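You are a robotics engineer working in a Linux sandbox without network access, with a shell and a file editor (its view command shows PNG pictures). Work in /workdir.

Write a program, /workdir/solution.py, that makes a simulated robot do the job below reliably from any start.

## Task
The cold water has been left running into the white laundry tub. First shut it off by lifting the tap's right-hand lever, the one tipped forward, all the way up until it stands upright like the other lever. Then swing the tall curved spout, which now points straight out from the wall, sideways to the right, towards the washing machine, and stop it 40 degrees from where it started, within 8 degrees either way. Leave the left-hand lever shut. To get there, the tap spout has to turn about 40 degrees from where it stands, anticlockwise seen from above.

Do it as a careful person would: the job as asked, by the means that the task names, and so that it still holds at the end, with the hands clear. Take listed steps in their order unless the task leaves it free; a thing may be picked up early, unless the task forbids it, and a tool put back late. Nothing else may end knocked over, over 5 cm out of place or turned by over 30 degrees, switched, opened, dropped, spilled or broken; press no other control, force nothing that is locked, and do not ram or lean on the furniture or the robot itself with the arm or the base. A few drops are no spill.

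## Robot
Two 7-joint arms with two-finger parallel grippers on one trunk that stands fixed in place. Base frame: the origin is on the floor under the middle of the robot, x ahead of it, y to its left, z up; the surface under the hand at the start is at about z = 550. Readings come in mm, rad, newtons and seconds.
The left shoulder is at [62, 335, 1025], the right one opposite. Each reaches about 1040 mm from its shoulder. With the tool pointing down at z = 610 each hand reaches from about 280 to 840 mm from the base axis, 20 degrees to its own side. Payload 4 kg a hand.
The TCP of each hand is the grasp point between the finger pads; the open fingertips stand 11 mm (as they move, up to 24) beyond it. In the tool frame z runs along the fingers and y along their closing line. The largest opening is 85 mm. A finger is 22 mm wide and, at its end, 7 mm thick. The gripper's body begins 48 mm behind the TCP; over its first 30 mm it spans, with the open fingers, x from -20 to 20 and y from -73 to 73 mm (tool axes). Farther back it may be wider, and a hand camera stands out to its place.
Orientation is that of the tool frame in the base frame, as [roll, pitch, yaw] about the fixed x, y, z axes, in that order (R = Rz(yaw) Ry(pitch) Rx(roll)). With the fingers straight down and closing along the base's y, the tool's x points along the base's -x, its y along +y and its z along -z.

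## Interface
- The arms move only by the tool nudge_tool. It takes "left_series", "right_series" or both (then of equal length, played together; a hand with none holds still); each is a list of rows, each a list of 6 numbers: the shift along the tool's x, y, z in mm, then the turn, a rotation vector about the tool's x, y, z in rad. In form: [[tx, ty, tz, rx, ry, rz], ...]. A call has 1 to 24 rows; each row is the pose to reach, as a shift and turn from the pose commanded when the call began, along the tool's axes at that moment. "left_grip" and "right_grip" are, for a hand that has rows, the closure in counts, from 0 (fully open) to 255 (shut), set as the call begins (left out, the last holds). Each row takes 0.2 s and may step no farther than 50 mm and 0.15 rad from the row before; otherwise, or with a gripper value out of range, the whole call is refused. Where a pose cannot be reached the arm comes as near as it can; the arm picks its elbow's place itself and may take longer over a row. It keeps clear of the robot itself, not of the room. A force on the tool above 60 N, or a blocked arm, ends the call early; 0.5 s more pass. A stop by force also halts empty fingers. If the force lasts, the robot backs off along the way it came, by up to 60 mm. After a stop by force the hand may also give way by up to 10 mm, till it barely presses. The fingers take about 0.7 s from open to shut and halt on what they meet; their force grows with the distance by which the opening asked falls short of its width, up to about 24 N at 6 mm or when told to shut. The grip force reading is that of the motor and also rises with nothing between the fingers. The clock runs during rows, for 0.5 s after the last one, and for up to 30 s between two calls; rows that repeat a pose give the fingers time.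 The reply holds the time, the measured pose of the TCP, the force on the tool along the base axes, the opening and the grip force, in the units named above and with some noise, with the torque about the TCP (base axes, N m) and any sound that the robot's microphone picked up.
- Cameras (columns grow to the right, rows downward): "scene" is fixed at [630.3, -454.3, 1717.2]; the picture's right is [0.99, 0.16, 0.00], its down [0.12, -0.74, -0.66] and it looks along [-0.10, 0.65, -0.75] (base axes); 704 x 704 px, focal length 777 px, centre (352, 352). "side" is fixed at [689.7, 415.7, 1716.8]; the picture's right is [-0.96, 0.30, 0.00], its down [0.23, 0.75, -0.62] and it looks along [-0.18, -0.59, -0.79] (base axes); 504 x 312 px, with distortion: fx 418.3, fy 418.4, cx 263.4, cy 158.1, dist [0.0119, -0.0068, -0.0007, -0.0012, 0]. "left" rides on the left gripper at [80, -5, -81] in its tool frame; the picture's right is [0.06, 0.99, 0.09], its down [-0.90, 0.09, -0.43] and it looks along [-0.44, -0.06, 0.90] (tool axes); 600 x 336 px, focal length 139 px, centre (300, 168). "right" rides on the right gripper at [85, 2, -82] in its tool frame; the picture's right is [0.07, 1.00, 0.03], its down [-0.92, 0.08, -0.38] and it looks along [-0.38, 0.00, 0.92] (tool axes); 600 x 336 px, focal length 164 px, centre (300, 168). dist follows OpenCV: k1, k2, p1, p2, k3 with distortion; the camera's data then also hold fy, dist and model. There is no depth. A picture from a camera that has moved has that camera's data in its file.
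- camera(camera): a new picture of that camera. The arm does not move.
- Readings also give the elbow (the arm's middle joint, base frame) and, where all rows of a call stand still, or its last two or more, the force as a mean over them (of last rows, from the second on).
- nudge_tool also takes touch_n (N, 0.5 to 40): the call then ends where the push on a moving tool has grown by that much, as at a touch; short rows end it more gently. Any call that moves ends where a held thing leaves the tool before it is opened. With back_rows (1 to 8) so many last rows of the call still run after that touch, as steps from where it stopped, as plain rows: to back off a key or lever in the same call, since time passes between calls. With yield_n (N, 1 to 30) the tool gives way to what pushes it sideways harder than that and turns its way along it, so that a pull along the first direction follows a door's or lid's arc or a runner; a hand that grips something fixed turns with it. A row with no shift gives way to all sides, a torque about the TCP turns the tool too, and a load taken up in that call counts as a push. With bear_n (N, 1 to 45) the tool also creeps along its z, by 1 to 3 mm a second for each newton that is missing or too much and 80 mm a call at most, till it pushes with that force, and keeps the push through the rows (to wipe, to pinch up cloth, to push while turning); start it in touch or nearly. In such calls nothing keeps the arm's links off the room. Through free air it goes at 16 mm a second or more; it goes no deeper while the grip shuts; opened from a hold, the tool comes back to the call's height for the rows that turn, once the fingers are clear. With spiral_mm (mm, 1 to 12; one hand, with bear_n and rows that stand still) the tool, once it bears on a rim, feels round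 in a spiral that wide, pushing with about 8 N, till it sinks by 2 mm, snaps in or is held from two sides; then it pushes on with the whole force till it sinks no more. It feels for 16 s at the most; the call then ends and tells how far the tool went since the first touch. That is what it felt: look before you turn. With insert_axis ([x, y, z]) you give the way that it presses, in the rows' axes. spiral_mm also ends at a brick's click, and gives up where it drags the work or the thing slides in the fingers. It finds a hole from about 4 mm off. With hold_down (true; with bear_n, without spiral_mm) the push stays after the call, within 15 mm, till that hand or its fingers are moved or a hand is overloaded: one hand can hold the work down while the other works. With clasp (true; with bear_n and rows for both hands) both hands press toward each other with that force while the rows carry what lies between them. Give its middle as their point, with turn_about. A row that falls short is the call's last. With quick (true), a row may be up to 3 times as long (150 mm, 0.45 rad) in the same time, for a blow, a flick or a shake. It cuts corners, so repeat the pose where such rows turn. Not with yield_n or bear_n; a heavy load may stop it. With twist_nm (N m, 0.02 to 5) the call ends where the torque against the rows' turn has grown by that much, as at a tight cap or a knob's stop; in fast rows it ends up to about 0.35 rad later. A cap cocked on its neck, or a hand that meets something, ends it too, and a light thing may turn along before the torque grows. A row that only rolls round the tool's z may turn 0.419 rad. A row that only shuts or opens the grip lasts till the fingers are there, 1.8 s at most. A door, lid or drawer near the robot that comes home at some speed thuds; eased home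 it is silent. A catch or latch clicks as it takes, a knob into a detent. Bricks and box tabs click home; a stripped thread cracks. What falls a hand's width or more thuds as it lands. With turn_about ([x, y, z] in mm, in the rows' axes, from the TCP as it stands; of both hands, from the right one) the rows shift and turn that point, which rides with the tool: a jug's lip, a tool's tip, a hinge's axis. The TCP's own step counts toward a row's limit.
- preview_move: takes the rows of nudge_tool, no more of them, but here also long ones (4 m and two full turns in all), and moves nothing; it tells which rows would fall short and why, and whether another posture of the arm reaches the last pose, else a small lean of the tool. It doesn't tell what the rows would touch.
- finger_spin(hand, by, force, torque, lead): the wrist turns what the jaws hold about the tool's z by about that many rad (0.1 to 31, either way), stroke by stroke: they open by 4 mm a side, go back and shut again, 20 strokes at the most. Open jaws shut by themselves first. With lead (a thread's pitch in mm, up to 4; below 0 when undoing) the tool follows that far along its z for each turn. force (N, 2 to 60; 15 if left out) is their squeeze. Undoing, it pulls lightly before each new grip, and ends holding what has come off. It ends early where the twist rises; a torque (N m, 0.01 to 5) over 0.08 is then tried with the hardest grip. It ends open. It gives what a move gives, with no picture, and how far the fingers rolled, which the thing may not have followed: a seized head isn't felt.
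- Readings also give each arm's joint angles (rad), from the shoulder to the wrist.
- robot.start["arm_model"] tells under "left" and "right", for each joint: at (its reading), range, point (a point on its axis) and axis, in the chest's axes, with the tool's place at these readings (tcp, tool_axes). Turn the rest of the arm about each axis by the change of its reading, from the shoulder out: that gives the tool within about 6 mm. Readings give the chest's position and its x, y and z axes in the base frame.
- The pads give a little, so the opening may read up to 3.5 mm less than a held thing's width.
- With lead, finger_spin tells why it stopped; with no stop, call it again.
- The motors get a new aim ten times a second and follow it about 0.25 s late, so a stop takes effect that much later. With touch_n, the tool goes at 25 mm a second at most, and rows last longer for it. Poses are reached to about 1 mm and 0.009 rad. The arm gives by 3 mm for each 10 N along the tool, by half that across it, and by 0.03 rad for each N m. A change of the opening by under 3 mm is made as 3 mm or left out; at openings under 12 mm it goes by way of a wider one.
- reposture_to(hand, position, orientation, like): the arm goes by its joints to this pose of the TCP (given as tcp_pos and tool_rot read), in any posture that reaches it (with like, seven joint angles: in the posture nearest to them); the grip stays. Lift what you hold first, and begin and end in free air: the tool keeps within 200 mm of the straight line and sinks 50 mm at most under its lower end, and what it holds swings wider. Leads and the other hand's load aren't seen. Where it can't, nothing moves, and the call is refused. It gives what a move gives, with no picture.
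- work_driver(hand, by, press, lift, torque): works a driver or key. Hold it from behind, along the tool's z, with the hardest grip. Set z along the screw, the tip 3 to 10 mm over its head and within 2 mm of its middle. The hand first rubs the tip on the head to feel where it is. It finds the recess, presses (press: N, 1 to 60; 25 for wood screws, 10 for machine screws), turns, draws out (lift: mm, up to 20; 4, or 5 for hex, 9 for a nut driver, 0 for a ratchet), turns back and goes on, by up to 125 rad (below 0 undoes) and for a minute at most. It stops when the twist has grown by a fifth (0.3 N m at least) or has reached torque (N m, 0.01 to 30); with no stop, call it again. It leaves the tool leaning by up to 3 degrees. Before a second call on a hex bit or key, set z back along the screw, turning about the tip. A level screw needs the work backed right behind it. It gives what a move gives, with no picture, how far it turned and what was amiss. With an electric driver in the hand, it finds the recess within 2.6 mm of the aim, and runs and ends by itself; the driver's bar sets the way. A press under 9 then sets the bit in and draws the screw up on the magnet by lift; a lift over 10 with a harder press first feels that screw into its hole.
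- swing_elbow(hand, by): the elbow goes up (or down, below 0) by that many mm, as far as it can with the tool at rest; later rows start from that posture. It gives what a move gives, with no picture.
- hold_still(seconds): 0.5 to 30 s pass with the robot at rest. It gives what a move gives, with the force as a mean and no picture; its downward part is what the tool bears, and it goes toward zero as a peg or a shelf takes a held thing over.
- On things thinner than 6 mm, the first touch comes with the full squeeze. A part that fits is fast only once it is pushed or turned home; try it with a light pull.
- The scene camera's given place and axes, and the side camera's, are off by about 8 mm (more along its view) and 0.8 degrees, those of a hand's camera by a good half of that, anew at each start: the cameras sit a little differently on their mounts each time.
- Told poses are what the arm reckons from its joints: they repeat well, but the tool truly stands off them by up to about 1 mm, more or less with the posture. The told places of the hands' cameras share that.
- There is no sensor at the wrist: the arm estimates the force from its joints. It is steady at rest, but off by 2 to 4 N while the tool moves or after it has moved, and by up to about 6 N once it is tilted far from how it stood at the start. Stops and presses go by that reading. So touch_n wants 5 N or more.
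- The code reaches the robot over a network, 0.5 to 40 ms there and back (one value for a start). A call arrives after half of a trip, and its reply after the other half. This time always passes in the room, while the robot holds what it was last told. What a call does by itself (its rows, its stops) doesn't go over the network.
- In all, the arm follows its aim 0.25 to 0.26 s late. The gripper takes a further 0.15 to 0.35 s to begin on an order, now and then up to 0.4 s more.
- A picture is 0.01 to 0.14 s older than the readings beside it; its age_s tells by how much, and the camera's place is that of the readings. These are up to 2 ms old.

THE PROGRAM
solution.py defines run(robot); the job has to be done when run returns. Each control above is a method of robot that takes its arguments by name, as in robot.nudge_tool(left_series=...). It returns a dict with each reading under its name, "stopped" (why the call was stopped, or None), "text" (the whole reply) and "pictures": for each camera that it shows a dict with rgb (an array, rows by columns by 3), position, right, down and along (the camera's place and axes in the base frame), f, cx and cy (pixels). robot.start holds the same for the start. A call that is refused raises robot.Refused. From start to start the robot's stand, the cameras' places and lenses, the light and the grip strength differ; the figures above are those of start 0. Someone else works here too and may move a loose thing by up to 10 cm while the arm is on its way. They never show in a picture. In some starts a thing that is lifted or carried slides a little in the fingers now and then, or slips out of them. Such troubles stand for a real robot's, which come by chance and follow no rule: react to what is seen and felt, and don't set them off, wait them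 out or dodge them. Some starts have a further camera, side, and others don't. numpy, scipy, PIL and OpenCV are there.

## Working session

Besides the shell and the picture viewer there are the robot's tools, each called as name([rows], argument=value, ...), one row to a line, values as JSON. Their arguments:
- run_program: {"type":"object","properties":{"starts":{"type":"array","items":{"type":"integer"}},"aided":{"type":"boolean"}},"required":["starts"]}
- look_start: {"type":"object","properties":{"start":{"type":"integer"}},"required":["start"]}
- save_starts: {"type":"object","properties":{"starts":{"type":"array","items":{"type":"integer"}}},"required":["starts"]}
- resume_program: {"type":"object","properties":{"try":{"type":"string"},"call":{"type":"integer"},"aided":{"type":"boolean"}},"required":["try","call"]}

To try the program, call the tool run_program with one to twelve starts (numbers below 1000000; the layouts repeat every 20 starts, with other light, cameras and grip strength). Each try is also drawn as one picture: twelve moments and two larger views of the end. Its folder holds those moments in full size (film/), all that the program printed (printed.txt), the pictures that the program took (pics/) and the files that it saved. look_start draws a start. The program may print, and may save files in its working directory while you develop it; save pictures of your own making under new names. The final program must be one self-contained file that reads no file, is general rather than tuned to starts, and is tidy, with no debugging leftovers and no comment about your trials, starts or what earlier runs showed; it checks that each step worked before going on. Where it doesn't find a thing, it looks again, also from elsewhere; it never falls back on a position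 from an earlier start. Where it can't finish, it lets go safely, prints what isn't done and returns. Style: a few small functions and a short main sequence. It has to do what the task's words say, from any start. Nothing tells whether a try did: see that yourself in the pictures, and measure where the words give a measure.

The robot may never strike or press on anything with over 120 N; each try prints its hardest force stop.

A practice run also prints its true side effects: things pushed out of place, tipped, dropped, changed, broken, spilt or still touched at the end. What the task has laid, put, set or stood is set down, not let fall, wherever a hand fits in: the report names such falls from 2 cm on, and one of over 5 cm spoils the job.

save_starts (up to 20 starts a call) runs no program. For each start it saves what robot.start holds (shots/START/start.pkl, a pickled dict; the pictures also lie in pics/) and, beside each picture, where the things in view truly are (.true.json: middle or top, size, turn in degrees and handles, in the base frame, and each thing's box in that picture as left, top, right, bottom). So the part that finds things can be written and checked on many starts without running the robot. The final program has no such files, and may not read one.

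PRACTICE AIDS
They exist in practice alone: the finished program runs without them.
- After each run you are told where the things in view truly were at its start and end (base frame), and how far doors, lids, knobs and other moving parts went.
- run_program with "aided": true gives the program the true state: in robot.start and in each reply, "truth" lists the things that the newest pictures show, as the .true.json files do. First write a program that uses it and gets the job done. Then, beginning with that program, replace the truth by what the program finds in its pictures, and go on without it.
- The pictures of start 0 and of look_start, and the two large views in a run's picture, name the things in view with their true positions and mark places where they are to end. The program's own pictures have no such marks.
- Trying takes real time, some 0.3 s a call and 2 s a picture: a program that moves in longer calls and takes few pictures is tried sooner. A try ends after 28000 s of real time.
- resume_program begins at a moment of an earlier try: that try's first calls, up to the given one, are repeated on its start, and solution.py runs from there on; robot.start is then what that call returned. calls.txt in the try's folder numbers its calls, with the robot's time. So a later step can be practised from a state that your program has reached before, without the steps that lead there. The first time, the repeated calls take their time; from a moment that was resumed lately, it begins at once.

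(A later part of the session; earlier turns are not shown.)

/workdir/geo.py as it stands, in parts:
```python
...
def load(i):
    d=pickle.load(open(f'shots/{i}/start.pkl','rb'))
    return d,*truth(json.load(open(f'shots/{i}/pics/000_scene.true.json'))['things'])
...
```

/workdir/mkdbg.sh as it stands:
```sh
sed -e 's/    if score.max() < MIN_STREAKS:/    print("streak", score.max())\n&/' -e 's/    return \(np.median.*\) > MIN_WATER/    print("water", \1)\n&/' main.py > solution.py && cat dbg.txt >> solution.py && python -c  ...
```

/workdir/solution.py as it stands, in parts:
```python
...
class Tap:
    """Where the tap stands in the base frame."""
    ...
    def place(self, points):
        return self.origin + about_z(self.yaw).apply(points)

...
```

run_program(starts=[46,47,49,50,53,54,55,57,58,59,65,71])

```text
start 46: the program ran to its end; ended at 62 s after 26 calls; force stops 0; side effects: none; picture: runs/014_start46/film.png
truly, at the start (base frame, mm): cold tap middle [801.0, 67.0, 911.0], turned to 70.0 degrees (shut 0.0, open 85.0); tap spout middle [741.0, 129.0, 1124.0], turned to 0.0 degrees (shut 0.0, open 60.0)
truly, at the end (base frame, mm): cold tap middle [821.0, 68.0, 925.0], turned to -0.0 degrees (shut 0.0, open 85.0); tap spout middle [761.0, 79.0, 1124.0], turned to 40.5 degrees (shut 0.0, open 60.0); laundry tablet middle [679.0, -274.0, 859.0], turned -83.0 degrees; washer hot valve middle [809.0, -359.0, 1083.0], turned to 90.0 degrees (shut 0.0, open 90.0); laundry tablet middle [685.0, -322.0, 859.0], turned -74.0 degrees; laundry tablet tray middle [685.0, -322.0, 854.0], turned -83.0 degrees; laundry tablet middle [691.0, -370.0, 859.0], turned -65.0 degrees; washer cold valve middle [811.0, -459.0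, 1083.0], turned to 90.0 degrees (shut 0.0, open 90.0); hot tap middle [818.0, 195.0, 925.0], turned to 0.0 degrees (shut 0.0, open 85.0); painters rag middle [530.0, -524.0, 847.0], its own corners [[395.0, -427.0, 847.0], [431.0, -660.0, 847.0], [667.0, -621.0, 847.0], [628.0, -389.0, 847.0]], 100% lying open
truly, parts that move: cold tap turns from 0 (shut) to 85 (open) degrees: 70 at the start, -0 to 70 on the way, -0 at the end; tap spout turns from 0 (shut) to 60 (open) degrees: 0 at the start, 0 to 40.5 on the way, 40.5 at the end; washer hot valve turns from 0 (shut) to 90 (open) degrees: 90 at the start, 90 to 90 on the way, 90 at the end; washer cold valve turns from 0 (shut) to 90 (open) degrees: 90 at the start, 90 to 90 on the way, 90 at the end; hot tap turns from 0 (shut) to 85 (open) degrees: 0 at the start, 0 to 0 on the way, 0 at the end
follow t=62.2 {} stop=None err=[-0.2  0.9 -0.2] F=[3.9, 1.4, 1.7] w=85.2 q=[-0.412, 0.752, -0.265, 1.691, 1.67, -1.307, -0.728] el=[320.0, -450.0, 1333.0]
[read_swing] -> 40  (0.1s) each [(40, np.float64(0.55)), (40, np.float64(0.53))]
Done: the water is off and the spout has turned by 40 degrees.

start 47: the program ran to its end; ended at 60 s after 26 calls; force stops 0; side effects: none; picture: runs/014_start47/film.png
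truly, at the start (base frame, mm): cold tap middle [809.0, -50.0, 915.0], turned to 70.0 degrees (shut 0.0, open 85.0); tap spout middle [751.0, 15.0, 1127.0], turned to 0.0 degrees (shut 0.0, open 60.0)
truly, at the end (base frame, mm): cold tap middle [828.0, -50.0, 928.0], turned to -0.0 degrees (shut 0.0, open 85.0); tap spout middle [769.0, -36.0, 1127.0], turned to 40.6 degrees (shut 0.0, open 60.0); laundry tablet middle [673.0, -386.0, 862.0], turned -85.0 degrees; washer hot valve middle [799.0, -476.0, 1086.0], turned to 90.0 degrees (shut 0.0, open 90.0); laundry tablet middle [677.0, -434.0, 862.0], turned -76.0 degrees; laundry tablet tray middle [677.0, -434.0, 857.0], turned -85.0 degrees; laundry tablet middle [682.0, -481.0, 862.0], turned -67.0 degrees; washer cold valve middle [798.0, -576.0, 1086.0], turned to 90.0 degrees (shut 0.0, open 90.0); hot tap middle [830.0, 77.0, 928.0], turned to 0.0 degrees (shut 0.0, open 85.0); painters rag middle [514.0, -629.0, 850.0], its own corners [[383.0, -527.0, 850.0], [410.0, -761.0, 850.0], [647.0, -732.0, 850.0], [618.0, -498.0, 850.0]], 100% lying open
truly, parts that move: cold tap turns from 0 (shut) to 85 (open) degrees: 70 at the start, -0 to 70 on the way, -0 at the end; tap spout turns from 0 (shut) to 60 (open) degrees: 0 at the start, 0 to 40.6 on the way, 40.6 at the end; washer hot valve turns from 0 (shut) to 90 (open) degrees: 90 at the start, 90 to 90 on the way, 90 at the end; washer cold valve turns from 0 (shut) to 90 (open) degrees: 90 at the start, 90 to 90 on the way, 90 at the end; hot tap turns from 0 (shut) to 85 (open) degrees: 0 at the start, 0 to 0 on the way, 0 at the end
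llow t=59.6 {} stop=None err=[-0.5 -0.7 -0.3] F=[-2.3, -1.3, 1.9] w=84.6 q=[-0.384, 0.763, 0.117, 1.611, 1.649, -1.648, -0.757] el=[328.1, -443.9, 1328.0]
[read_swing] -> 40  (0.1s) each [(40, np.float64(0.54)), (40, np.float64(0.58))]
Done: the water is off and the spout has turned by 40 degrees.

start 49: the program ran to its end; ended at 61 s after 26 calls; force stops 0; side effects: none; picture: runs/014_start49/film.png
truly, at the start (base frame, mm): cold tap middle [836.0, -27.0, 918.0], turned to 70.0 degrees (shut 0.0, open 85.0); tap spout middle [777.0, 36.0, 1131.0], turned to 0.0 degrees (shut 0.0, open 60.0)
truly, at the end (base frame, mm): cold tap middle [855.0, -27.0, 932.0], turned to -0.0 degrees (shut 0.0, open 85.0); tap spout middle [796.0, -14.0, 1131.0], turned to 39.9 degrees (shut 0.0, open 60.0); laundry tablet middle [711.0, -368.0, 866.0], turned -83.0 degrees; washer hot valve middle [840.0, -454.0, 1090.0], turned to 90.0 degrees (shut 0.0, open 90.0); laundry tablet middle [716.0, -415.0, 866.0], turned -74.0 degrees; laundry tablet tray middle [716.0, -415.0, 861.0], turned -83.0 degrees; laundry tablet middle [722.0, -463.0, 866.0], turned -65.0 degrees; washer cold valve middle [841.0, -554.0, 1090.0], turned to 90.0 degrees (shut 0.0, open 90.0); hot tap middle [854.0, 100.0, 932.0], turned to 0.0 degrees (shut 0.0, open 85.0); painters rag middle [559.0, -616.0, 854.0], its own corners [[425.0, -517.0, 854.0], [459.0, -751.0, 854.0], [695.0, -714.0, 854.0], [659.0, -482.0, 854.0]], 100% lying open
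truly, parts that move: cold tap turns from 0 (shut) to 85 (open) degrees: 70 at the start, -0 to 70 on the way, -0 at the end; tap spout turns from 0 (shut) to 60 (open) degrees: 0 at the start, -0.2 to 39.9 on the way, 39.9 at the end; washer hot valve turns from 0 (shut) to 90 (open) degrees: 90 at the start, 90 to 90 on the way, 90 at the end; washer cold valve turns from 0 (shut) to 90 (open) degrees: 90 at the start, 90 to 90 on the way, 90 at the end; hot tap turns from 0 (shut) to 85 (open) degrees: 0 at the start, 0 to 0 on the way, 0 at the end
 follow t=61.2 {} stop=None err=[ 0.8  0.4 -0.5] F=[1.3, -4.0, 0.2] w=85.3 q=[-0.344, 0.813, 0.086, 1.48, 1.634, -1.614, -0.84] el=[346.1, -438.0, 1314.0]
[read_swing] -> 40  (0.2s) each [(40, np.float64(0.55)), (40, np.float64(0.54))]
Done: the water is off and the spout has turned by 40 degrees.

start 50: the program ran to its end; ended at 60 s after 26 calls; force stops 0; side effects: none; picture: runs/014_start50/film.png
truly, at the start (base frame, mm): cold tap middle [843.0, -7.0, 925.0], turned to 70.0 degrees (shut 0.0, open 85.0); tap spout middle [788.0, 60.0, 1138.0], turned to 0.0 degrees (shut 0.0, open 60.0)
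truly, at the end (base frame, mm): cold tap middle [862.0, -9.0, 939.0], turned to -0.0 degrees (shut 0.0, open 85.0); tap spout middle [803.0, 9.0, 1138.0], turned to 39.9 degrees (shut 0.0, open 60.0); laundry tablet middle [693.0, -338.0, 873.0], turned -87.0 degrees; washer hot valve middle [815.0, -433.0, 1096.0], turned to 90.0 degrees (shut 0.0, open 90.0); laundry tablet middle [695.0, -385.0, 873.0], turned -78.0 degrees; laundry tablet tray middle [695.0, -385.0, 868.0], turned -87.0 degrees; laundry tablet middle [697.0, -433.0, 873.0], turned -69.0 degrees; washer cold valve middle [809.0, -533.0, 1096.0], turned to 90.0 degrees (shut 0.0, open 90.0); hot tap middle [870.0, 119.0, 939.0], turned to 0.0 degrees (shut 0.0, open 85.0); painters rag middle [523.0, -574.0, 861.0], its own corners [[396.0, -466.0, 861.0], [413.0, -701.0, 861.0], [652.0, -682.0, 861.0], [633.0, -448.0, 861.0]], 100% lying open
truly, parts that move: cold tap turns from 0 (shut) to 85 (open) degrees: 70 at the start, -0 to 70 on the way, -0 at the end; tap spout turns from 0 (shut) to 60 (open) degrees: 0 at the start, 0 to 39.9 on the way, 39.9 at the end; washer hot valve turns from 0 (shut) to 90 (open) degrees: 90 at the start, 90 to 90 on the way, 90 at the end; washer cold valve turns from 0 (shut) to 90 (open) degrees: 90 at the start, 90 to 90 on the way, 90 at the end; washing machine soap drawer slides from 0 (shut) to 200 (open) mm: 0 at the start, 0 to 0 on the way, 0 at the end; hot tap turns from 0 (shut) to 85 (open) degrees: 0 at the start, 0 to 0 on the way, 0 at the end
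ollow t=59.6 {} stop=None err=[-0.3 -0.3 -0.2] F=[0.9, -2.2, -1.5] w=84.8 q=[-0.396, 0.73, -0.084, 1.641, 1.621, -1.421, -0.78] el=[316.1, -442.9, 1339.0]
[read_swing] -> 40  (0.1s) each [(40, np.float64(0.54)), (40, np.float64(0.56))]
Done: the water is off and the spout has turned by 40 degrees.

start 53: the program ran to its end; ended at 61 s after 26 calls; force stops 0; side effects: none; picture: runs/014_start53/film.png
truly, at the start (base frame, mm): cold tap middle [853.0, -11.0, 924.0], turned to 70.0 degrees (shut 0.0, open 85.0); tap spout middle [796.0, 54.0, 1137.0], turned to 0.0 degrees (shut 0.0, open 60.0)
truly, at the end (base frame, mm): cold tap middle [873.0, -11.0, 938.0], turned to -0.0 degrees (shut 0.0, open 85.0); tap spout middle [814.0, 3.0, 1137.0], turned to 40.8 degrees (shut 0.0, open 60.0); laundry tablet middle [718.0, -347.0, 872.0], turned -85.0 degrees; washer hot valve middle [844.0, -437.0, 1095.0], turned to 90.0 degrees (shut 0.0, open 90.0); laundry tablet middle [722.0, -395.0, 872.0], turned -76.0 degrees; laundry tablet tray middle [722.0, -395.0, 867.0], turned -85.0 degrees; laundry tablet middle [726.0, -443.0, 872.0], turned -67.0 degrees; washer cold valve middle [842.0, -537.0, 1095.0], turned to 90.0 degrees (shut 0.0, open 90.0); hot tap middle [875.0, 116.0, 938.0], turned to 0.0 degrees (shut 0.0, open 85.0); painters rag middle [559.0, -591.0, 860.0], its own corners [[427.0, -488.0, 860.0], [454.0, -722.0, 860.0], [691.0, -693.0, 860.0], [662.0, -460.0, 860.0]], 100% lying open
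truly, parts that move: cold tap turns from 0 (shut) to 85 (open) degrees: 70 at the start, -0 to 70 on the way, -0 at the end; tap spout turns from 0 (shut) to 60 (open) degrees: 0 at the start, 0 to 40.8 on the way, 40.8 at the end; washer hot valve turns from 0 (shut) to 90 (open) degrees: 90 at the start, 90 to 90 on the way, 90 at the end; washing machine soap drawer slides from 0 (shut) to 200 (open) mm: 0 at the start, 0 to 0 on the way, 0 at the end; washer cold valve turns from 0 (shut) to 90 (open) degrees: 90 at the start, 90 to 90 on the way, 90 at the end; hot tap turns from 0 (shut) to 85 (open) degrees: 0 at the start, 0 to 0 on the way, 0 at the end
low t=60.8 {} stop=None err=[-0.3  0.1 -0. ] F=[-2.3, -1.7, -4.8] w=85.2 q=[-0.387, 0.792, -0.061, 1.503, 1.651, -1.475, -0.85] el=[335.1, -448.1, 1320.0]
[read_swing] -> 41  (0.1s) each [(41, np.float64(0.51)), (41, np.float64(0.52))]
Done: the water is off and the spout has turned by 41 degrees.

start 54: the program ran to its end; ended at 60 s after 26 calls; force stops 0; side effects: none; picture: runs/014_start54/film.png
truly, at the start (base frame, mm): cold tap middle [833.0, 43.0, 925.0], turned to 70.0 degrees (shut 0.0, open 85.0); tap spout middle [771.0, 103.0, 1137.0], turned to 0.0 degrees (shut 0.0, open 60.0)
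truly, at the end (base frame, mm): cold tap middle [852.0, 44.0, 938.0], turned to -0.0 degrees (shut 0.0, open 85.0); tap spout middle [792.0, 54.0, 1137.0], turned to 40.1 degrees (shut 0.0, open 60.0); laundry tablet middle [724.0, -303.0, 872.0], turned -81.0 degrees; washer hot valve middle [857.0, -382.0, 1096.0], turned to 90.0 degrees (shut 0.0, open 90.0); laundry tablet middle [732.0, -350.0, 872.0], turned -72.0 degrees; laundry tablet tray middle [732.0, -350.0, 867.0], turned -81.0 degrees; laundry tablet middle [740.0, -397.0, 872.0], turned -63.0 degrees; washer cold valve middle [863.0, -482.0, 1096.0], turned to 90.0 degrees (shut 0.0, open 90.0); hot tap middle [844.0, 172.0, 938.0], turned to 0.0 degrees (shut 0.0, open 85.0); painters rag middle [584.0, -558.0, 860.0], its own corners [[445.0, -466.0, 860.0], [491.0, -697.0, 860.0], [725.0, -650.0, 860.0], [678.0, -419.0, 860.0]], 100% lying open
truly, parts that move: cold tap turns from 0 (shut) to 85 (open) degrees: 70 at the start, -0 to 70 on the way, -0 at the end; tap spout turns from 0 (shut) to 60 (open) degrees: 0 at the start, 0 to 40.1 on the way, 40.1 at the end; washer hot valve turns from 0 (shut) to 90 (open) degrees: 90 at the start, 90 to 90 on the way, 90 at the end; washing machine soap drawer slides from 0 (shut) to 200 (open) mm: 0 at the start, 0 to 0 on the way, 0 at the end; washer cold valve turns from 0 (shut) to 90 (open) degrees: 90 at the start, 90 to 90 on the way, 90 at the end; hot tap turns from 0 (shut) to 85 (open) degrees: 0 at the start, 0 to 0 on the way, 0 at the end
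ollow t=59.5 {} stop=None err=[-0.2  0.2 -0. ] F=[-0.4, 2.4, 0.0] w=85.1 q=[-0.279, 0.805, 0.003, 1.468, 1.634, -1.518, -0.873] el=[349.9, -418.9, 1317.0]
[read_swing] -> 40  (0.1s) each [(40, np.float64(0.55)), (40, np.float64(0.56))]
Done: the water is off and the spout has turned by 40 degrees.

start 55: the program ran to its end; ended at 60 s after 26 calls; force stops 0; side effects: none; picture: runs/014_start55/film.png
truly, at the start (base frame, mm): cold tap middle [831.0, 82.0, 919.0], turned to 70.0 degrees (shut 0.0, open 85.0); tap spout middle [769.0, 143.0, 1131.0], turned to 0.0 degrees (shut 0.0, open 60.0)
truly, at the end (base frame, mm): cold tap middle [850.0, 84.0, 932.0], turned to -0.0 degrees (shut 0.0, open 85.0); tap spout middle [790.0, 94.0, 1131.0], turned to 39.7 degrees (shut 0.0, open 60.0); laundry tablet middle [721.0, -263.0, 866.0], turned -81.0 degrees; washer hot valve middle [854.0, -343.0, 1090.0], turned to 90.0 degrees (shut 0.0, open 90.0); laundry tablet middle [729.0, -311.0, 866.0], turned -72.0 degrees; laundry tablet tray middle [729.0, -311.0, 861.0], turned -81.0 degrees; laundry tablet middle [737.0, -358.0, 866.0], turned -63.0 degrees; washer cold valve middle [860.0, -443.0, 1090.0], turned to 90.0 degrees (shut 0.0, open 90.0); hot tap middle [843.0, 211.0, 932.0], turned to 0.0 degrees (shut 0.0, open 85.0); painters rag middle [581.0, -518.0, 854.0], its own corners [[442.0, -426.0, 854.0], [487.0, -657.0, 854.0], [721.0, -610.0, 854.0], [675.0, -380.0, 854.0]], 100% lying open
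truly, parts that move: cold tap turns from 0 (shut) to 85 (open) degrees: 70 at the start, -0 to 70 on the way, -0 at the end; tap spout turns from 0 (shut) to 60 (open) degrees: 0 at the start, 0 to 39.7 on the way, 39.7 at the end; washer hot valve turns from 0 (shut) to 90 (open) degrees: 90 at the start, 90 to 90 on the way, 90 at the end; washer cold valve turns from 0 (shut) to 90 (open) degrees: 90 at the start, 90 to 90 on the way, 90 at the end; washing machine soap drawer slides from 0 (shut) to 200 (open) mm: 0 at the start, 0 to 0 on the way, 0 at the end; hot tap turns from 0 (shut) to 85 (open) degrees: 0 at the start, 0 to 0 on the way, 0 at the end
follow t=59.7 {} stop=None err=[ 0.   0.1 -0.3] F=[1.7, 3.6, -4.8] w=84.8 q=[-0.319, 0.806, -0.18, 1.513, 1.669, -1.365, -0.836] el=[345.9, -430.1, 1317.1]
[read_swing] -> 40  (0.2s) each [(40, np.float64(0.46)), (40, np.float64(0.5))]
Done: the water is off and the spout has turned by 40 degrees.

start 57: the program ran to its end; ended at 61 s after 26 calls; force stops 0; side effects: none; picture: runs/014_start57/film.png
truly, at the start (base frame, mm): cold tap middle [860.0, 5.0, 909.0], turned to 70.0 degrees (shut 0.0, open 85.0); tap spout middle [802.0, 69.0, 1122.0], turned to 0.0 degrees (shut 0.0, open 60.0)
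truly, at the end (base frame, mm): cold tap middle [880.0, 5.0, 923.0], turned to -0.0 degrees (shut 0.0, open 85.0); tap spout middle [820.0, 19.0, 1122.0], turned to 40.0 degrees (shut 0.0, open 60.0); laundry tablet middle [726.0, -332.0, 857.0], turned -85.0 degrees; washer hot valve middle [853.0, -421.0, 1080.0], turned to 90.0 degrees (shut 0.0, open 90.0); laundry tablet middle [731.0, -380.0, 857.0], turned -76.0 degrees; laundry tablet tray middle [731.0, -380.0, 852.0], turned -85.0 degrees; laundry tablet middle [735.0, -428.0, 857.0], turned -67.0 degrees; washer cold valve middle [852.0, -521.0, 1080.0], turned to 90.0 degrees (shut 0.0, open 90.0); hot tap middle [881.0, 132.0, 923.0], turned to 0.0 degrees (shut 0.0, open 85.0); painters rag middle [568.0, -577.0, 845.0], its own corners [[437.0, -474.0, 845.0], [465.0, -709.0, 845.0], [702.0, -678.0, 845.0], [672.0, -445.0, 845.0]], 100% lying open
truly, parts that move: cold tap turns from 0 (shut) to 85 (open) degrees: 70 at the start, -0 to 70 on the way, -0 at the end; tap spout turns from 0 (shut) to 60 (open) degrees: 0 at the start, 0 to 40 on the way, 40 at the end; washer hot valve turns from 0 (shut) to 90 (open) degrees: 90 at the start, 90 to 90 on the way, 90 at the end; washer cold valve turns from 0 (shut) to 90 (open) degrees: 90 at the start, 90 to 90 on the way, 90 at the end; hot tap turns from 0 (shut) to 85 (open) degrees: 0 at the start, 0 to 0 on the way, 0 at the end; washing machine soap drawer slides from 0 (shut) to 200 (open) mm: 0 at the start, 0 to 0 on the way, 0 at the end
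llow t=61.2 {} stop=None err=[ 0.2  1.8 -0.3] F=[-2.0, 1.3, -2.3] w=84.9 q=[-0.278, 0.819, 0.072, 1.489, 1.581, -1.525, -0.836] el=[354.1, -418.9, 1311.8]
[read_swing] -> 40  (0.1s) each [(40, np.float64(0.55)), (40, np.float64(0.57))]
Done: the water is off and the spout has turned by 40 degrees.

start 58: the program ran to its end; ended at 60 s after 26 calls; force stops 0; side effects: none; picture: runs/014_start58/film.png
truly, at the start (base frame, mm): cold tap middle [842.0, 47.0, 919.0], turned to 70.0 degrees (shut 0.0, open 85.0); tap spout middle [780.0, 107.0, 1131.0], turned to 0.0 degrees (shut 0.0, open 60.0)
truly, at the end (base frame, mm): cold tap middle [861.0, 48.0, 932.0], turned to -0.0 degrees (shut 0.0, open 85.0); tap spout middle [801.0, 57.0, 1131.0], turned to 40.6 degrees (shut 0.0, open 60.0); laundry tablet middle [734.0, -299.0, 866.0], turned -80.0 degrees; laundry tablet middle [741.0, -346.0, 866.0], turned -71.0 degrees; laundry tablet tray middle [741.0, -346.0, 861.0], turned -80.0 degrees; laundry tablet middle [749.0, -394.0, 866.0], turned -62.0 degrees; washer cold valve middle [873.0, -479.0, 1090.0], turned to 90.0 degrees (shut 0.0, open 90.0); hot tap middle [853.0, 175.0, 932.0], turned to 0.0 degrees (shut 0.0, open 85.0); painters rag middle [594.0, -555.0, 854.0], its own corners [[455.0, -462.0, 854.0], [500.0, -694.0, 854.0], [735.0, -646.0, 854.0], [687.0, -416.0, 854.0]], 100% lying open
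truly, parts that move: cold tap turns from 0 (shut) to 85 (open) degrees: 70 at the start, -0 to 70 on the way, -0 at the end; tap spout turns from 0 (shut) to 60 (open) degrees: 0 at the start, 0 to 40.6 on the way, 40.6 at the end; washing machine soap drawer slides from 0 (shut) to 200 (open) mm: 0 at the start, 0 to 0 on the way, 0 at the end; washer cold valve turns from 0 (shut) to 90 (open) degrees: 90 at the start, 90 to 90 on the way, 90 at the end; hot tap turns from 0 (shut) to 85 (open) degrees: 0 at the start, 0 to 0 on the way, 0 at the end
 follow t=60.2 {} stop=None err=[ 0.5 -0.3 -0.7] F=[0.6, 3.4, 0.2] w=85.3 q=[-0.25, 0.819, 0.042, 1.447, 1.604, -1.525, -0.874] el=[356.9, -411.1, 1311.8]
[read_swing] -> 40  (0.1s) each [(40, np.float64(0.53)), (40, np.float64(0.54))]
Done: the water is off and the spout has turned by 40 degrees.

start 59: the program ran to its end; ended at 61 s after 26 calls; force stops 0; side effects: none; picture: runs/014_start59/film.png
truly, at the start (base frame, mm): cold tap middle [833.0, 36.0, 927.0], turned to 70.0 degrees (shut 0.0, open 85.0); tap spout middle [770.0, 96.0, 1140.0], turned to 0.0 degrees (shut 0.0, open 60.0)
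truly, at the end (base frame, mm): cold tap middle [852.0, 37.0, 941.0], turned to -0.0 degrees (shut 0.0, open 85.0); tap spout middle [792.0, 47.0, 1140.0], turned to 40.4 degrees (shut 0.0, open 60.0); laundry tablet middle [725.0, -310.0, 875.0], turned -80.0 degrees; washer hot valve middle [858.0, -390.0, 1098.0], turned to 90.0 degrees (shut 0.0, open 90.0); laundry tablet middle [733.0, -357.0, 875.0], turned -71.0 degrees; laundry tablet tray middle [733.0, -357.0, 870.0], turned -80.0 degrees; laundry tablet middle [741.0, -405.0, 875.0], turned -62.0 degrees; washer cold valve middle [864.0, -489.0, 1098.0], turned to 90.0 degrees (shut 0.0, open 90.0); hot tap middle [844.0, 164.0, 941.0], turned to 0.0 degrees (shut 0.0, open 85.0); painters rag middle [585.0, -566.0, 863.0], its own corners [[446.0, -474.0, 863.0], [492.0, -705.0, 863.0], [726.0, -657.0, 863.0], [678.0, -427.0, 863.0]], 100% lying open
truly, parts that move: cold tap turns from 0 (shut) to 85 (open) degrees: 70 at the start, -0 to 70 on the way, -0 at the end; tap spout turns from 0 (shut) to 60 (open) degrees: 0 at the start, 0 to 40.4 on the way, 40.4 at the end; washer hot valve turns from 0 (shut) to 90 (open) degrees: 90 at the start, 90 to 90 on the way, 90 at the end; washing machine soap drawer slides from 0 (shut) to 200 (open) mm: 0 at the start, 0 to 0 on the way, 0 at the end; washer cold valve turns from 0 (shut) to 90 (open) degrees: 90 at the start, 90 to 90 on the way, 90 at the end; hot tap turns from 0 (shut) to 85 (open) degrees: 0 at the start, 0 to 0 on the way, 0 at the end
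ollow t=61.4 {} stop=None err=[-0.2  0.  -0.3] F=[-4.9, 1.0, 1.1] w=85.1 q=[-0.225, 0.805, 0.126, 1.459, 1.585, -1.597, -0.878] el=[355.2, -403.1, 1315.8]
[read_swing] -> 40  (0.2s) each [(40, np.float64(0.58)), (40, np.float64(0.55))]
Done: the water is off and the spout has turned by 40 degrees.

start 65: the program ran to its end; ended at 61 s after 26 calls; force stops 0; side effects: none; picture: runs/014_start65/film.png
truly, at the start (base frame, mm): cold tap middle [807.0, -141.0, 918.0], turned to 70.0 degrees (shut 0.0, open 85.0); tap spout middle [756.0, -71.0, 1131.0], turned to 0.0 degrees (shut 0.0, open 60.0)
truly, at the end (base frame, mm): cold tap middle [826.0, -143.0, 931.0], turned to -0.0 degrees (shut 0.0, open 85.0); tap spout middle [769.0, -123.0, 1131.0], turned to 40.5 degrees (shut 0.0, open 60.0); laundry tablet middle [637.0, -461.0, 866.0], turned -91.0 degrees; washer hot valve middle [753.0, -564.0, 1089.0], turned to 90.0 degrees (shut 0.0, open 90.0); laundry tablet middle [637.0, -509.0, 866.0], turned -82.0 degrees; laundry tablet tray middle [637.0, -509.0, 861.0], turned -91.0 degrees; laundry tablet middle [636.0, -557.0, 866.0], turned -73.0 degrees; washer cold valve middle [741.0, -663.0, 1089.0], turned to 90.0 degrees (shut 0.0, open 90.0); hot tap middle [841.0, -17.0, 931.0], turned to 0.0 degrees (shut 0.0, open 85.0); painters rag middle [454.0, -687.0, 854.0], its own corners [[334.0, -571.0, 854.0], [336.0, -807.0, 854.0], [575.0, -803.0, 854.0], [571.0, -568.0, 854.0]], 100% lying open
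truly, parts that move: cold tap turns from 0 (shut) to 85 (open) degrees: 70 at the start, -0 to 70 on the way, -0 at the end; tap spout turns from 0 (shut) to 60 (open) degrees: 0 at the start, 0 to 40.5 on the way, 40.5 at the end; washer hot valve turns from 0 (shut) to 90 (open) degrees: 90 at the start, 90 to 90 on the way, 90 at the end; washer cold valve turns from 0 (shut) to 90 (open) degrees: 90 at the start, 90 to 90 on the way, 90 at the end; hot tap turns from 0 (shut) to 85 (open) degrees: 0 at the start, 0 to 0 on the way, 0 at the end
llow t=61.2 {} stop=None err=[ 0.8  1.9 -1.5] F=[-1.9, -4.6, 1.4] w=84.8 q=[-0.482, 0.738, 0.194, 1.662, 1.667, -1.716, -0.724] el=[308.9, -465.9, 1335.1]
[read_swing] -> 40  (0.2s) each [(40, np.float64(0.52)), (40, np.float64(0.51))]
Done: the water is off and the spout has turned by 40 degrees.

start 71: the program ran to its end; ended at 61 s after 26 calls; force stops 0; side effects: none; picture: runs/014_start71/film.png
truly, at the start (base frame, mm): cold tap middle [824.0, 120.0, 908.0], turned to 70.0 degrees (shut 0.0, open 85.0); tap spout middle [761.0, 179.0, 1121.0], turned to 0.0 degrees (shut 0.0, open 60.0)
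truly, at the end (base frame, mm): cold tap middle [844.0, 121.0, 921.0], turned to -0.0 degrees (shut 0.0, open 85.0); tap spout middle [783.0, 130.0, 1121.0], turned to 40.2 degrees (shut 0.0, open 60.0); laundry tablet middle [721.0, -228.0, 855.0], turned -80.0 degrees; washer hot valve middle [855.0, -305.0, 1079.0], turned to 90.0 degrees (shut 0.0, open 90.0); laundry tablet middle [730.0, -275.0, 855.0], turned -71.0 degrees; laundry tablet tray middle [730.0, -275.0, 850.0], turned -80.0 degrees; laundry tablet middle [739.0, -322.0, 855.0], turned -62.0 degrees; washer cold valve middle [863.0, -405.0, 1079.0], turned to 90.0 degrees (shut 0.0, open 90.0); hot tap middle [834.0, 248.0, 921.0], turned to 0.0 degrees (shut 0.0, open 85.0); painters rag middle [586.0, -485.0, 843.0], its own corners [[445.0, -395.0, 843.0], [495.0, -626.0, 843.0], [728.0, -575.0, 843.0], [677.0, -345.0, 843.0]], 100% lying open
truly, parts that move: cold tap turns from 0 (shut) to 85 (open) degrees: 70 at the start, -0 to 70 on the way, -0 at the end; tap spout turns from 0 (shut) to 60 (open) degrees: 0 at the start, 0 to 40.2 on the way, 40.2 at the end; washer hot valve turns from 0 (shut) to 90 (open) degrees: 90 at the start, 90 to 90 on the way, 90 at the end; washer cold valve turns from 0 (shut) to 90 (open) degrees: 90 at the start, 90 to 90 on the way, 90 at the end; washing machine soap drawer slides from 0 (shut) to 200 (open) mm: 0 at the start, 0 to 0 on the way, 0 at the end; hot tap turns from 0 (shut) to 85 (open) degrees: 0 at the start, 0 to 0 on the way, 0 at the end
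follow t=60.6 {} stop=None err=[-0.6  0.1 -0.7] F=[3.0, 0.0, -2.4] w=85.2 q=[-0.351, 0.84, -0.342, 1.532, 1.716, -1.229, -0.812] el=[350.9, -443.0, 1308.2]
[read_swing] -> 40  (0.1s) each [(40, np.float64(0.5)), (40, np.float64(0.54))]
Done: the water is off and the spout has turned by 40 degrees.
```

```bash
cd /workdir && cat > summ.py <<'EOF'
import sys,glob,re,numpy as np,geo
np.set_printoptions(precision=1,suppress=True,linewidth=220)
for run in sorted(glob.glob(f'runs/{sys.argv[1]}_*')):
    i=int(run.split('start')[1]);_,p,y,_=geo.load(i%20);T=np.r_[p,np.degrees(y)]
    s=open(run+'/printed.txt').read().replace('np.float64','')
    taps=[np.array(a.split()+[b],float)-T for a,b in re.findall(r'Tap\(\[(.*?)\], (.*?)\)',s)]
    el=[float(x) for x in re.findall(r'el=\[.*, (.*)\]',s)]
    q=np.array([eval(x) for x in re.findall(r'q=(\[.*?\])',s)])
    stop=re.findall(r"'step': 2,.*?row (\d+).*?err=\[(.*?)\]",s)
    print(i,[round(float(x),3) for x in re.findall(r'streak (.*)',s)],*taps,re.findall(r'scores (\[.*?\])',s)[-1:],'w',[round(float(x),3) for x in re.findall(r'^water ([-\d].*)',s,re.M)],'el',min(el),'q4',q[:,3].max(),'q6',q[:,5].max(),stop, re.findall(r'search.*\((.*s)\)',s))
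EOF
python summ.py 014
```

```text
46 [0.178] [  1.    9.  -14.    4.8] [ 3.2  5.9 -1.4  1.3] [0.2 0.8 0.8 0.5] ['[(0.62), (0.52), (0.2), (0.49)]'] w [-0.008] el 1247.9 q4 2.161 q6 -0.674 [('10', '-11.8  -0.1   6.8')] ['2.1s']
47 [0.184] [11.   7.   2.   1.2] [-4.1 -5.9  1.9  0.2] [0.2 0.7 0.1 0.6] ['[(0.62), (0.49), (0.15), (0.51)]'] w [-0.012] el 1275.9 q4 2.307 q6 -0.723 [('9', '-11.4  -0.3   6.2')] ['2.7s']
49 [0.178] [ 15.    3.  -22.   -0.9] [ 1.3  2.5 -2.   0.1] [-0.2  0.8 -1.   0. ] ['[(0.61), (0.34), (0.16), (0.52)]'] w [-0.008] el 1266.3 q4 2.199 q6 -0.63 [('8', '-12.4  -0.5   5.1')] ['2.4s']
50 [0.187] [ 24.   15.  -18.   -2.7] [-1.4  0.4 -0.3  0.4] [-1.2  0.6 -0.4  0.4] ['[(0.66), (0.46), (0.17), (0.49)]'] w [-0.006] el 1265.2 q4 2.143 q6 -0.607 [('10', '-11.1   0.    5.1')] ['2.7s']
53 [0.183] [-4.  -2.  -7.   1.2] [ 2.1  5.8 -1.3  1.3] [-0.7  2.4  0.2  0.8] ['[(0.57), (0.52), (0.19), (0.42)]'] w [-0.02] el 1262.0 q4 2.126 q6 -0.569 [('9', '-13.4  -0.6   5.4')] ['2.6s']
54 [0.174] [  2.   12.  -18.    2.4] [ 2.6  6.7 -2.8  0.6] [ 0.1  0.9 -0.6  0.3] ['[(0.58), (0.34), (0.13), (0.51)]'] w [-0.005] el 1261.1 q4 2.117 q6 -0.571 [('9', '-12.6  -0.8   5.7')] ['2.2s']
55 [0.182] [  3.    3.  -12.   -3.3] [ 3.   6.3 -2.4  0.4] [-1.4  0.3 -0.1  0.7] ['[(0.51), (0.46), (0.11), (0.43)]'] w [-0.006] el 1246.1 q4 2.061 q6 -0.56 [('10', '-10.8  -1.    5.4')] ['2.6s']
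57 [0.183] [-10.    2.   -2.    0.9] [-0.6 -0.1  1.3  0.9] [-0.2  0.9  1.3  0.8] ['[(0.62), (0.53), (0.16), (0.54)]'] w [-0.001] el 1248.9 q4 2.094 q6 -0.572 [('9', '-11.2  -0.4   4.2')] ['2.4s']
58 [0.181] [-17.   -2.   -2.    2.4] [ 2.7  0.5  2.  -0.1] [ 1.5 -1.7  2.6 -0. ] ['[(0.58), (0.51), (0.15), (0.48)]'] w [-0.012] el 1249.9 q4 2.082 q6 -0.545 [('9', '-11.7  -0.9   6.3')] ['2.6s']
59 [0.185] [  2.   -1.  -10.    2.4] [-0.2 -3.8  1.2  0.2] [ 1.1 -0.3  0.2  0.2] ['[(0.63), (0.56), (0.2), (0.49)]'] w [-0.01] el 1258.9 q4 2.128 q6 -0.56 [('9', '-12.2  -1.2   5.5')] ['2.6s']
65 [0.168] [ -4.   20.  -11.    6.9] [ 1.7  2.4 -0.6  0.5] [-0.6  0.7 -0.7  0.7] ['[(0.57), (0.4), (0.15), (0.47)]'] w [-0.008] el 1285.0 q4 2.398 q6 -0.784 [('10', '-10.9   0.3   4.9')] ['2.5s']
71 [0.191] [  1.   25.  -21.    1.5] [-3.7 -5.2  0.6  0.3] [-0.8  0.  -0.6  0.4] ['[(0.59), (0.34), (0.14), (0.47)]'] w [-0.007] el 1227.9 q4 2.053 q6 -0.576 [('9', '-11.9  -1.5   5.1')] ['2.1s']
```

```bash
cd /workdir && sh mkdbg.sh; cat > fault.txt <<'EOF'

# ---- injected errors
_search, _lift, _carry, _n = search, lift_lever, carry_spout, [0, 0, 0]
def search(views):
    _n[2] += 1
    r = _search(views)
    if _n[2] == 1: return Tap(*r.place([-40, -110, 30]), r.yaw)
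    return None if _n[2] == 2 else r
def lift_lever(hand, tap, force):
    _n[0] += 1
    return _lift(hand, Tap(*tap.place([-22, 0, 0]), tap.yaw) if _n[0] == 1 else tap, force)
def carry_spout(hand, tap, swing):
    global SWING
    _n[1] += 1
    SWING = {1: 5, 2: 57}.get(_n[1], 40)
    _carry(hand, tap, swing)
    SWING = 40
EOF
cat fault.txt >> solution.py
```

```text
(no output)
```

run_program(starts=[5,11,16,0], aided=true)

```text
start 5: the program ran to its end; ended at 118 s after 53 calls; force stops 0; side effects: none; picture: runs/015_start5/film.png
truly, at the start (base frame, mm): cold tap middle [807.0, -141.0, 918.0], turned to 70.0 degrees (shut 0.0, open 85.0); tap spout middle [756.0, -71.0, 1131.0], turned to 0.0 degrees (shut 0.0, open 60.0)
truly, at the end (base frame, mm): cold tap middle [826.0, -144.0, 931.0], turned to -0.0 degrees (shut 0.0, open 85.0); tap spout middle [769.0, -124.0, 1131.0], turned to 40.7 degrees (shut 0.0, open 60.0); laundry tablet middle [637.0, -462.0, 866.0], turned -91.0 degrees; washer hot valve middle [753.0, -564.0, 1089.0], turned to 90.0 degrees (shut 0.0, open 90.0); laundry tablet middle [636.0, -510.0, 866.0], turned -82.0 degrees; laundry tablet tray middle [636.0, -510.0, 861.0], turned -91.0 degrees; laundry tablet middle [636.0, -558.0, 866.0], turned -73.0 degrees; washer cold valve middle [741.0, -663.0, 1089.0], turned to 90.0 degrees (shut 0.0, open 90.0); hot tap middle [841.0, -17.0, 931.0], turned to 0.0 degrees (shut 0.0, open 85.0); painters rag middle [453.0, -687.0, 854.0], its own corners [[333.0, -572.0, 854.0], [336.0, -808.0, 854.0], [575.0, -803.0, 854.0], [570.0, -568.0, 854.0]], 100% lying open
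truly, parts that move: cold tap turns from 0 (shut) to 85 (open) degrees: 70 at the start, -0 to 70 on the way, -0 at the end; tap spout turns from 0 (shut) to 60 (open) degrees: 0 at the start, 0 to 57.8 on the way, 40.7 at the end; washer hot valve turns from 0 (shut) to 90 (open) degrees: 90 at the start, 90 to 90 on the way, 90 at the end; washer cold valve turns from 0 (shut) to 90 (open) degrees: 90 at the start, 90 to 90 on the way, 90 at the end; washing machine soap drawer slides from 0 (shut) to 200 (open) mm: 0 at the start, 0 to 0 on the way, 0 at the end; hot tap turns from 0 (shut) to 85 (open) degrees: 0 at the start, 0 to 0 on the way, 0 at the end

  follow t=118.0 {} stop=None err=[ 0.8  0.7 -1.2] F=[0.6, 5.3, 2.0] w=85.1 q=[-0.417, 0.75, 0.3, 1.665, 1.625, -1.78, -0.723] el=[321.1, -452.0, 1331.1]
[read_swing] -> 40  (0.1s) each [(40, np.float64(0.52)), (40, np.float64(0.55))]
Done: the water is off and the spout has turned by 40 degrees.

start 11: the program ran to its end; ended at 120 s after 53 calls; force stops 0; side effects: none; picture: runs/015_start11/film.png
truly, at the start (base frame, mm): cold tap middle [824.0, 120.0, 908.0], turned to 70.0 degrees (shut 0.0, open 85.0); tap spout middle [761.0, 179.0, 1121.0], turned to 0.0 degrees (shut 0.0, open 60.0)
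truly, at the end (base frame, mm): cold tap middle [844.0, 121.0, 921.0], turned to -0.0 degrees (shut 0.0, open 85.0); tap spout middle [784.0, 130.0, 1121.0], turned to 40.6 degrees (shut 0.0, open 60.0); laundry tablet middle [721.0, -228.0, 855.0], turned -80.0 degrees; washer hot valve middle [855.0, -305.0, 1079.0], turned to 90.0 degrees (shut 0.0, open 90.0); laundry tablet middle [730.0, -275.0, 855.0], turned -71.0 degrees; laundry tablet tray middle [730.0, -275.0, 850.0], turned -80.0 degrees; laundry tablet middle [739.0, -322.0, 855.0], turned -62.0 degrees; washer cold valve middle [863.0, -405.0, 1079.0], turned to 90.0 degrees (shut 0.0, open 90.0); hot tap middle [834.0, 248.0, 921.0], turned to 0.0 degrees (shut 0.0, open 85.0); painters rag middle [586.0, -485.0, 843.0], its own corners [[445.0, -395.0, 843.0], [495.0, -626.0, 843.0], [728.0, -575.0, 843.0], [677.0, -345.0, 843.0]], 100% lying open
truly, parts that move: cold tap turns from 0 (shut) to 85 (open) degrees: 70 at the start, -0 to 70 on the way, -0 at the end; tap spout turns from 0 (shut) to 60 (open) degrees: 0 at the start, -0.3 to 58 on the way, 40.6 at the end; washer hot valve turns from 0 (shut) to 90 (open) degrees: 90 at the start, 90 to 90 on the way, 90 at the end; washer cold valve turns from 0 (shut) to 90 (open) degrees: 90 at the start, 90 to 90 on the way, 90 at the end; washing machine soap drawer slides from 0 (shut) to 200 (open) mm: 0 at the start, 0 to 0 on the way, 0 at the end; hot tap turns from 0 (shut) to 85 (open) degrees: 0 at the start, 0 to 0 on the way, 0 at the end
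ollow t=119.8 {} stop=None err=[-1.  -0.2  0.9] F=[0.5, 0.8, 0.0] w=84.8 q=[-0.248, 0.812, -0.162, 1.531, 1.63, -1.332, -0.812] el=[353.9, -410.1, 1315.0]
[read_swing] -> 40  (0.1s) each [(40, np.float64(0.61)), (40, np.float64(0.61))]
Done: the water is off and the spout has turned by 40 degrees.

start 16: the program ran to its end; ended at 119 s after 53 calls; force stops 0; side effects: none; picture: runs/015_start16/film.png
truly, at the start (base frame, mm): cold tap middle [871.0, 74.0, 913.0], turned to 70.0 degrees (shut 0.0, open 85.0); tap spout middle [806.0, 131.0, 1126.0], turned to 0.0 degrees (shut 0.0, open 60.0)
truly, at the end (base frame, mm): cold tap middle [890.0, 76.0, 927.0], turned to -0.0 degrees (shut 0.0, open 85.0); tap spout middle [830.0, 83.0, 1126.0], turned to 40.8 degrees (shut 0.0, open 60.0); laundry tablet middle [777.0, -276.0, 861.0], turned -78.0 degrees; washer hot valve middle [913.0, -350.0, 1085.0], turned to 90.0 degrees (shut 0.0, open 90.0); laundry tablet middle [787.0, -323.0, 861.0], turned -69.0 degrees; laundry tablet tray middle [787.0, -323.0, 856.0], turned -78.0 degrees; laundry tablet middle [797.0, -370.0, 861.0], turned -60.0 degrees; washer cold valve middle [923.0, -450.0, 1085.0], turned to 90.0 degrees (shut 0.0, open 90.0); hot tap middle [877.0, 203.0, 927.0], turned to 0.0 degrees (shut 0.0, open 85.0); painters rag middle [648.0, -537.0, 849.0], its own corners [[505.0, -451.0, 849.0], [560.0, -680.0, 849.0], [792.0, -623.0, 849.0], [735.0, -395.0, 849.0]], 100% lying open
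truly, parts that move: cold tap turns from 0 (shut) to 85 (open) degrees: 70 at the start, -0 to 70 on the way, -0 at the end; tap spout turns from 0 (shut) to 60 (open) degrees: 0 at the start, 0 to 58.1 on the way, 40.8 at the end; washing machine soap drawer slides from 0 (shut) to 200 (open) mm: 0 at the start, 0 to 0 on the way, 0 at the end; washer hot valve turns from 0 (shut) to 90 (open) degrees: 90 at the start, 90 to 90 on the way, 90 at the end; washer cold valve turns from 0 (shut) to 90 (open) degrees: 90 at the start, 90 to 90 on the way, 90 at the end; hot tap turns from 0 (shut) to 85 (open) degrees: 0 at the start, 0 to 0 on the way, 0 at the end
low t=118.9 {} stop=None err=[-0.1  1.4 -1.1] F=[3.0, -0.8, -0.3] w=85.3 q=[-0.215, 0.932, 0.009, 1.229, 1.627, -1.515, -0.983] el=[388.9, -407.1, 1276.0]
[read_swing] -> 41  (0.1s) each [(41, np.float64(0.48)), (41, np.float64(0.49))]
Done: the water is off and the spout has turned by 41 degrees.

start 0: the program ran to its end; ended at 115 s after 53 calls; force stops 0; side effects: none; picture: runs/015_start0/film.png
truly, at the start (base frame, mm): cold tap middle [780.0, 4.0, 917.0], turned to 70.0 degrees (shut 0.0, open 85.0); tap spout middle [723.0, 69.0, 1130.0], turned to 0.0 degrees (shut 0.0, open 60.0)
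truly, at the end (base frame, mm): cold tap middle [799.0, 3.0, 930.0], turned to -0.0 degrees (shut 0.0, open 85.0); tap spout middle [741.0, 17.0, 1130.0], turned to 41.1 degrees (shut 0.0, open 60.0); laundry tablet middle [639.0, -330.0, 864.0], turned -86.0 degrees; washer hot valve middle [763.0, -422.0, 1088.0], turned to 90.0 degrees (shut 0.0, open 90.0); laundry tablet middle [642.0, -378.0, 864.0], turned -77.0 degrees; laundry tablet tray middle [642.0, -378.0, 859.0], turned -86.0 degrees; laundry tablet middle [646.0, -426.0, 864.0], turned -68.0 degrees; washer cold valve middle [760.0, -522.0, 1088.0], turned to 90.0 degrees (shut 0.0, open 90.0); hot tap middle [803.0, 130.0, 930.0], turned to 0.0 degrees (shut 0.0, open 85.0); painters rag middle [476.0, -571.0, 852.0], its own corners [[346.0, -467.0, 852.0], [369.0, -701.0, 852.0], [607.0, -676.0, 852.0], [582.0, -442.0, 852.0]], 100% lying open
truly, parts that move: cold tap turns from 0 (shut) to 85 (open) degrees: 70 at the start, -0 to 70 on the way, -0 at the end; tap spout turns from 0 (shut) to 60 (open) degrees: 0 at the start, -0.3 to 58.1 on the way, 41.1 at the end; washer hot valve turns from 0 (shut) to 90 (open) degrees: 90 at the start, 90 to 90 on the way, 90 at the end; washer cold valve turns from 0 (shut) to 90 (open) degrees: 90 at the start, 90 to 90 on the way, 90 at the end; washing machine soap drawer slides from 0 (shut) to 200 (open) mm: 0 at the start, 0 to 0 on the way, 0 at the end; hot tap turns from 0 (shut) to 85 (open) degrees: 0 at the start, 0 to 0 on the way, 0 at the end
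  follow t=115.1 {} stop=None err=[0.2 0.  0.5] F=[-6.5, 1.3, 7.5] w=85.0 q=[-0.15, 0.691, 0.337, 1.808, 1.527, -1.702, -0.667] el=[325.8, -376.0, 1347.9]
[read_swing] -> 40  (0.1s) each [(40, np.float64(0.53)), (40, np.float64(0.53))]
Done: the water is off and the spout has turned by 40 degrees.
```

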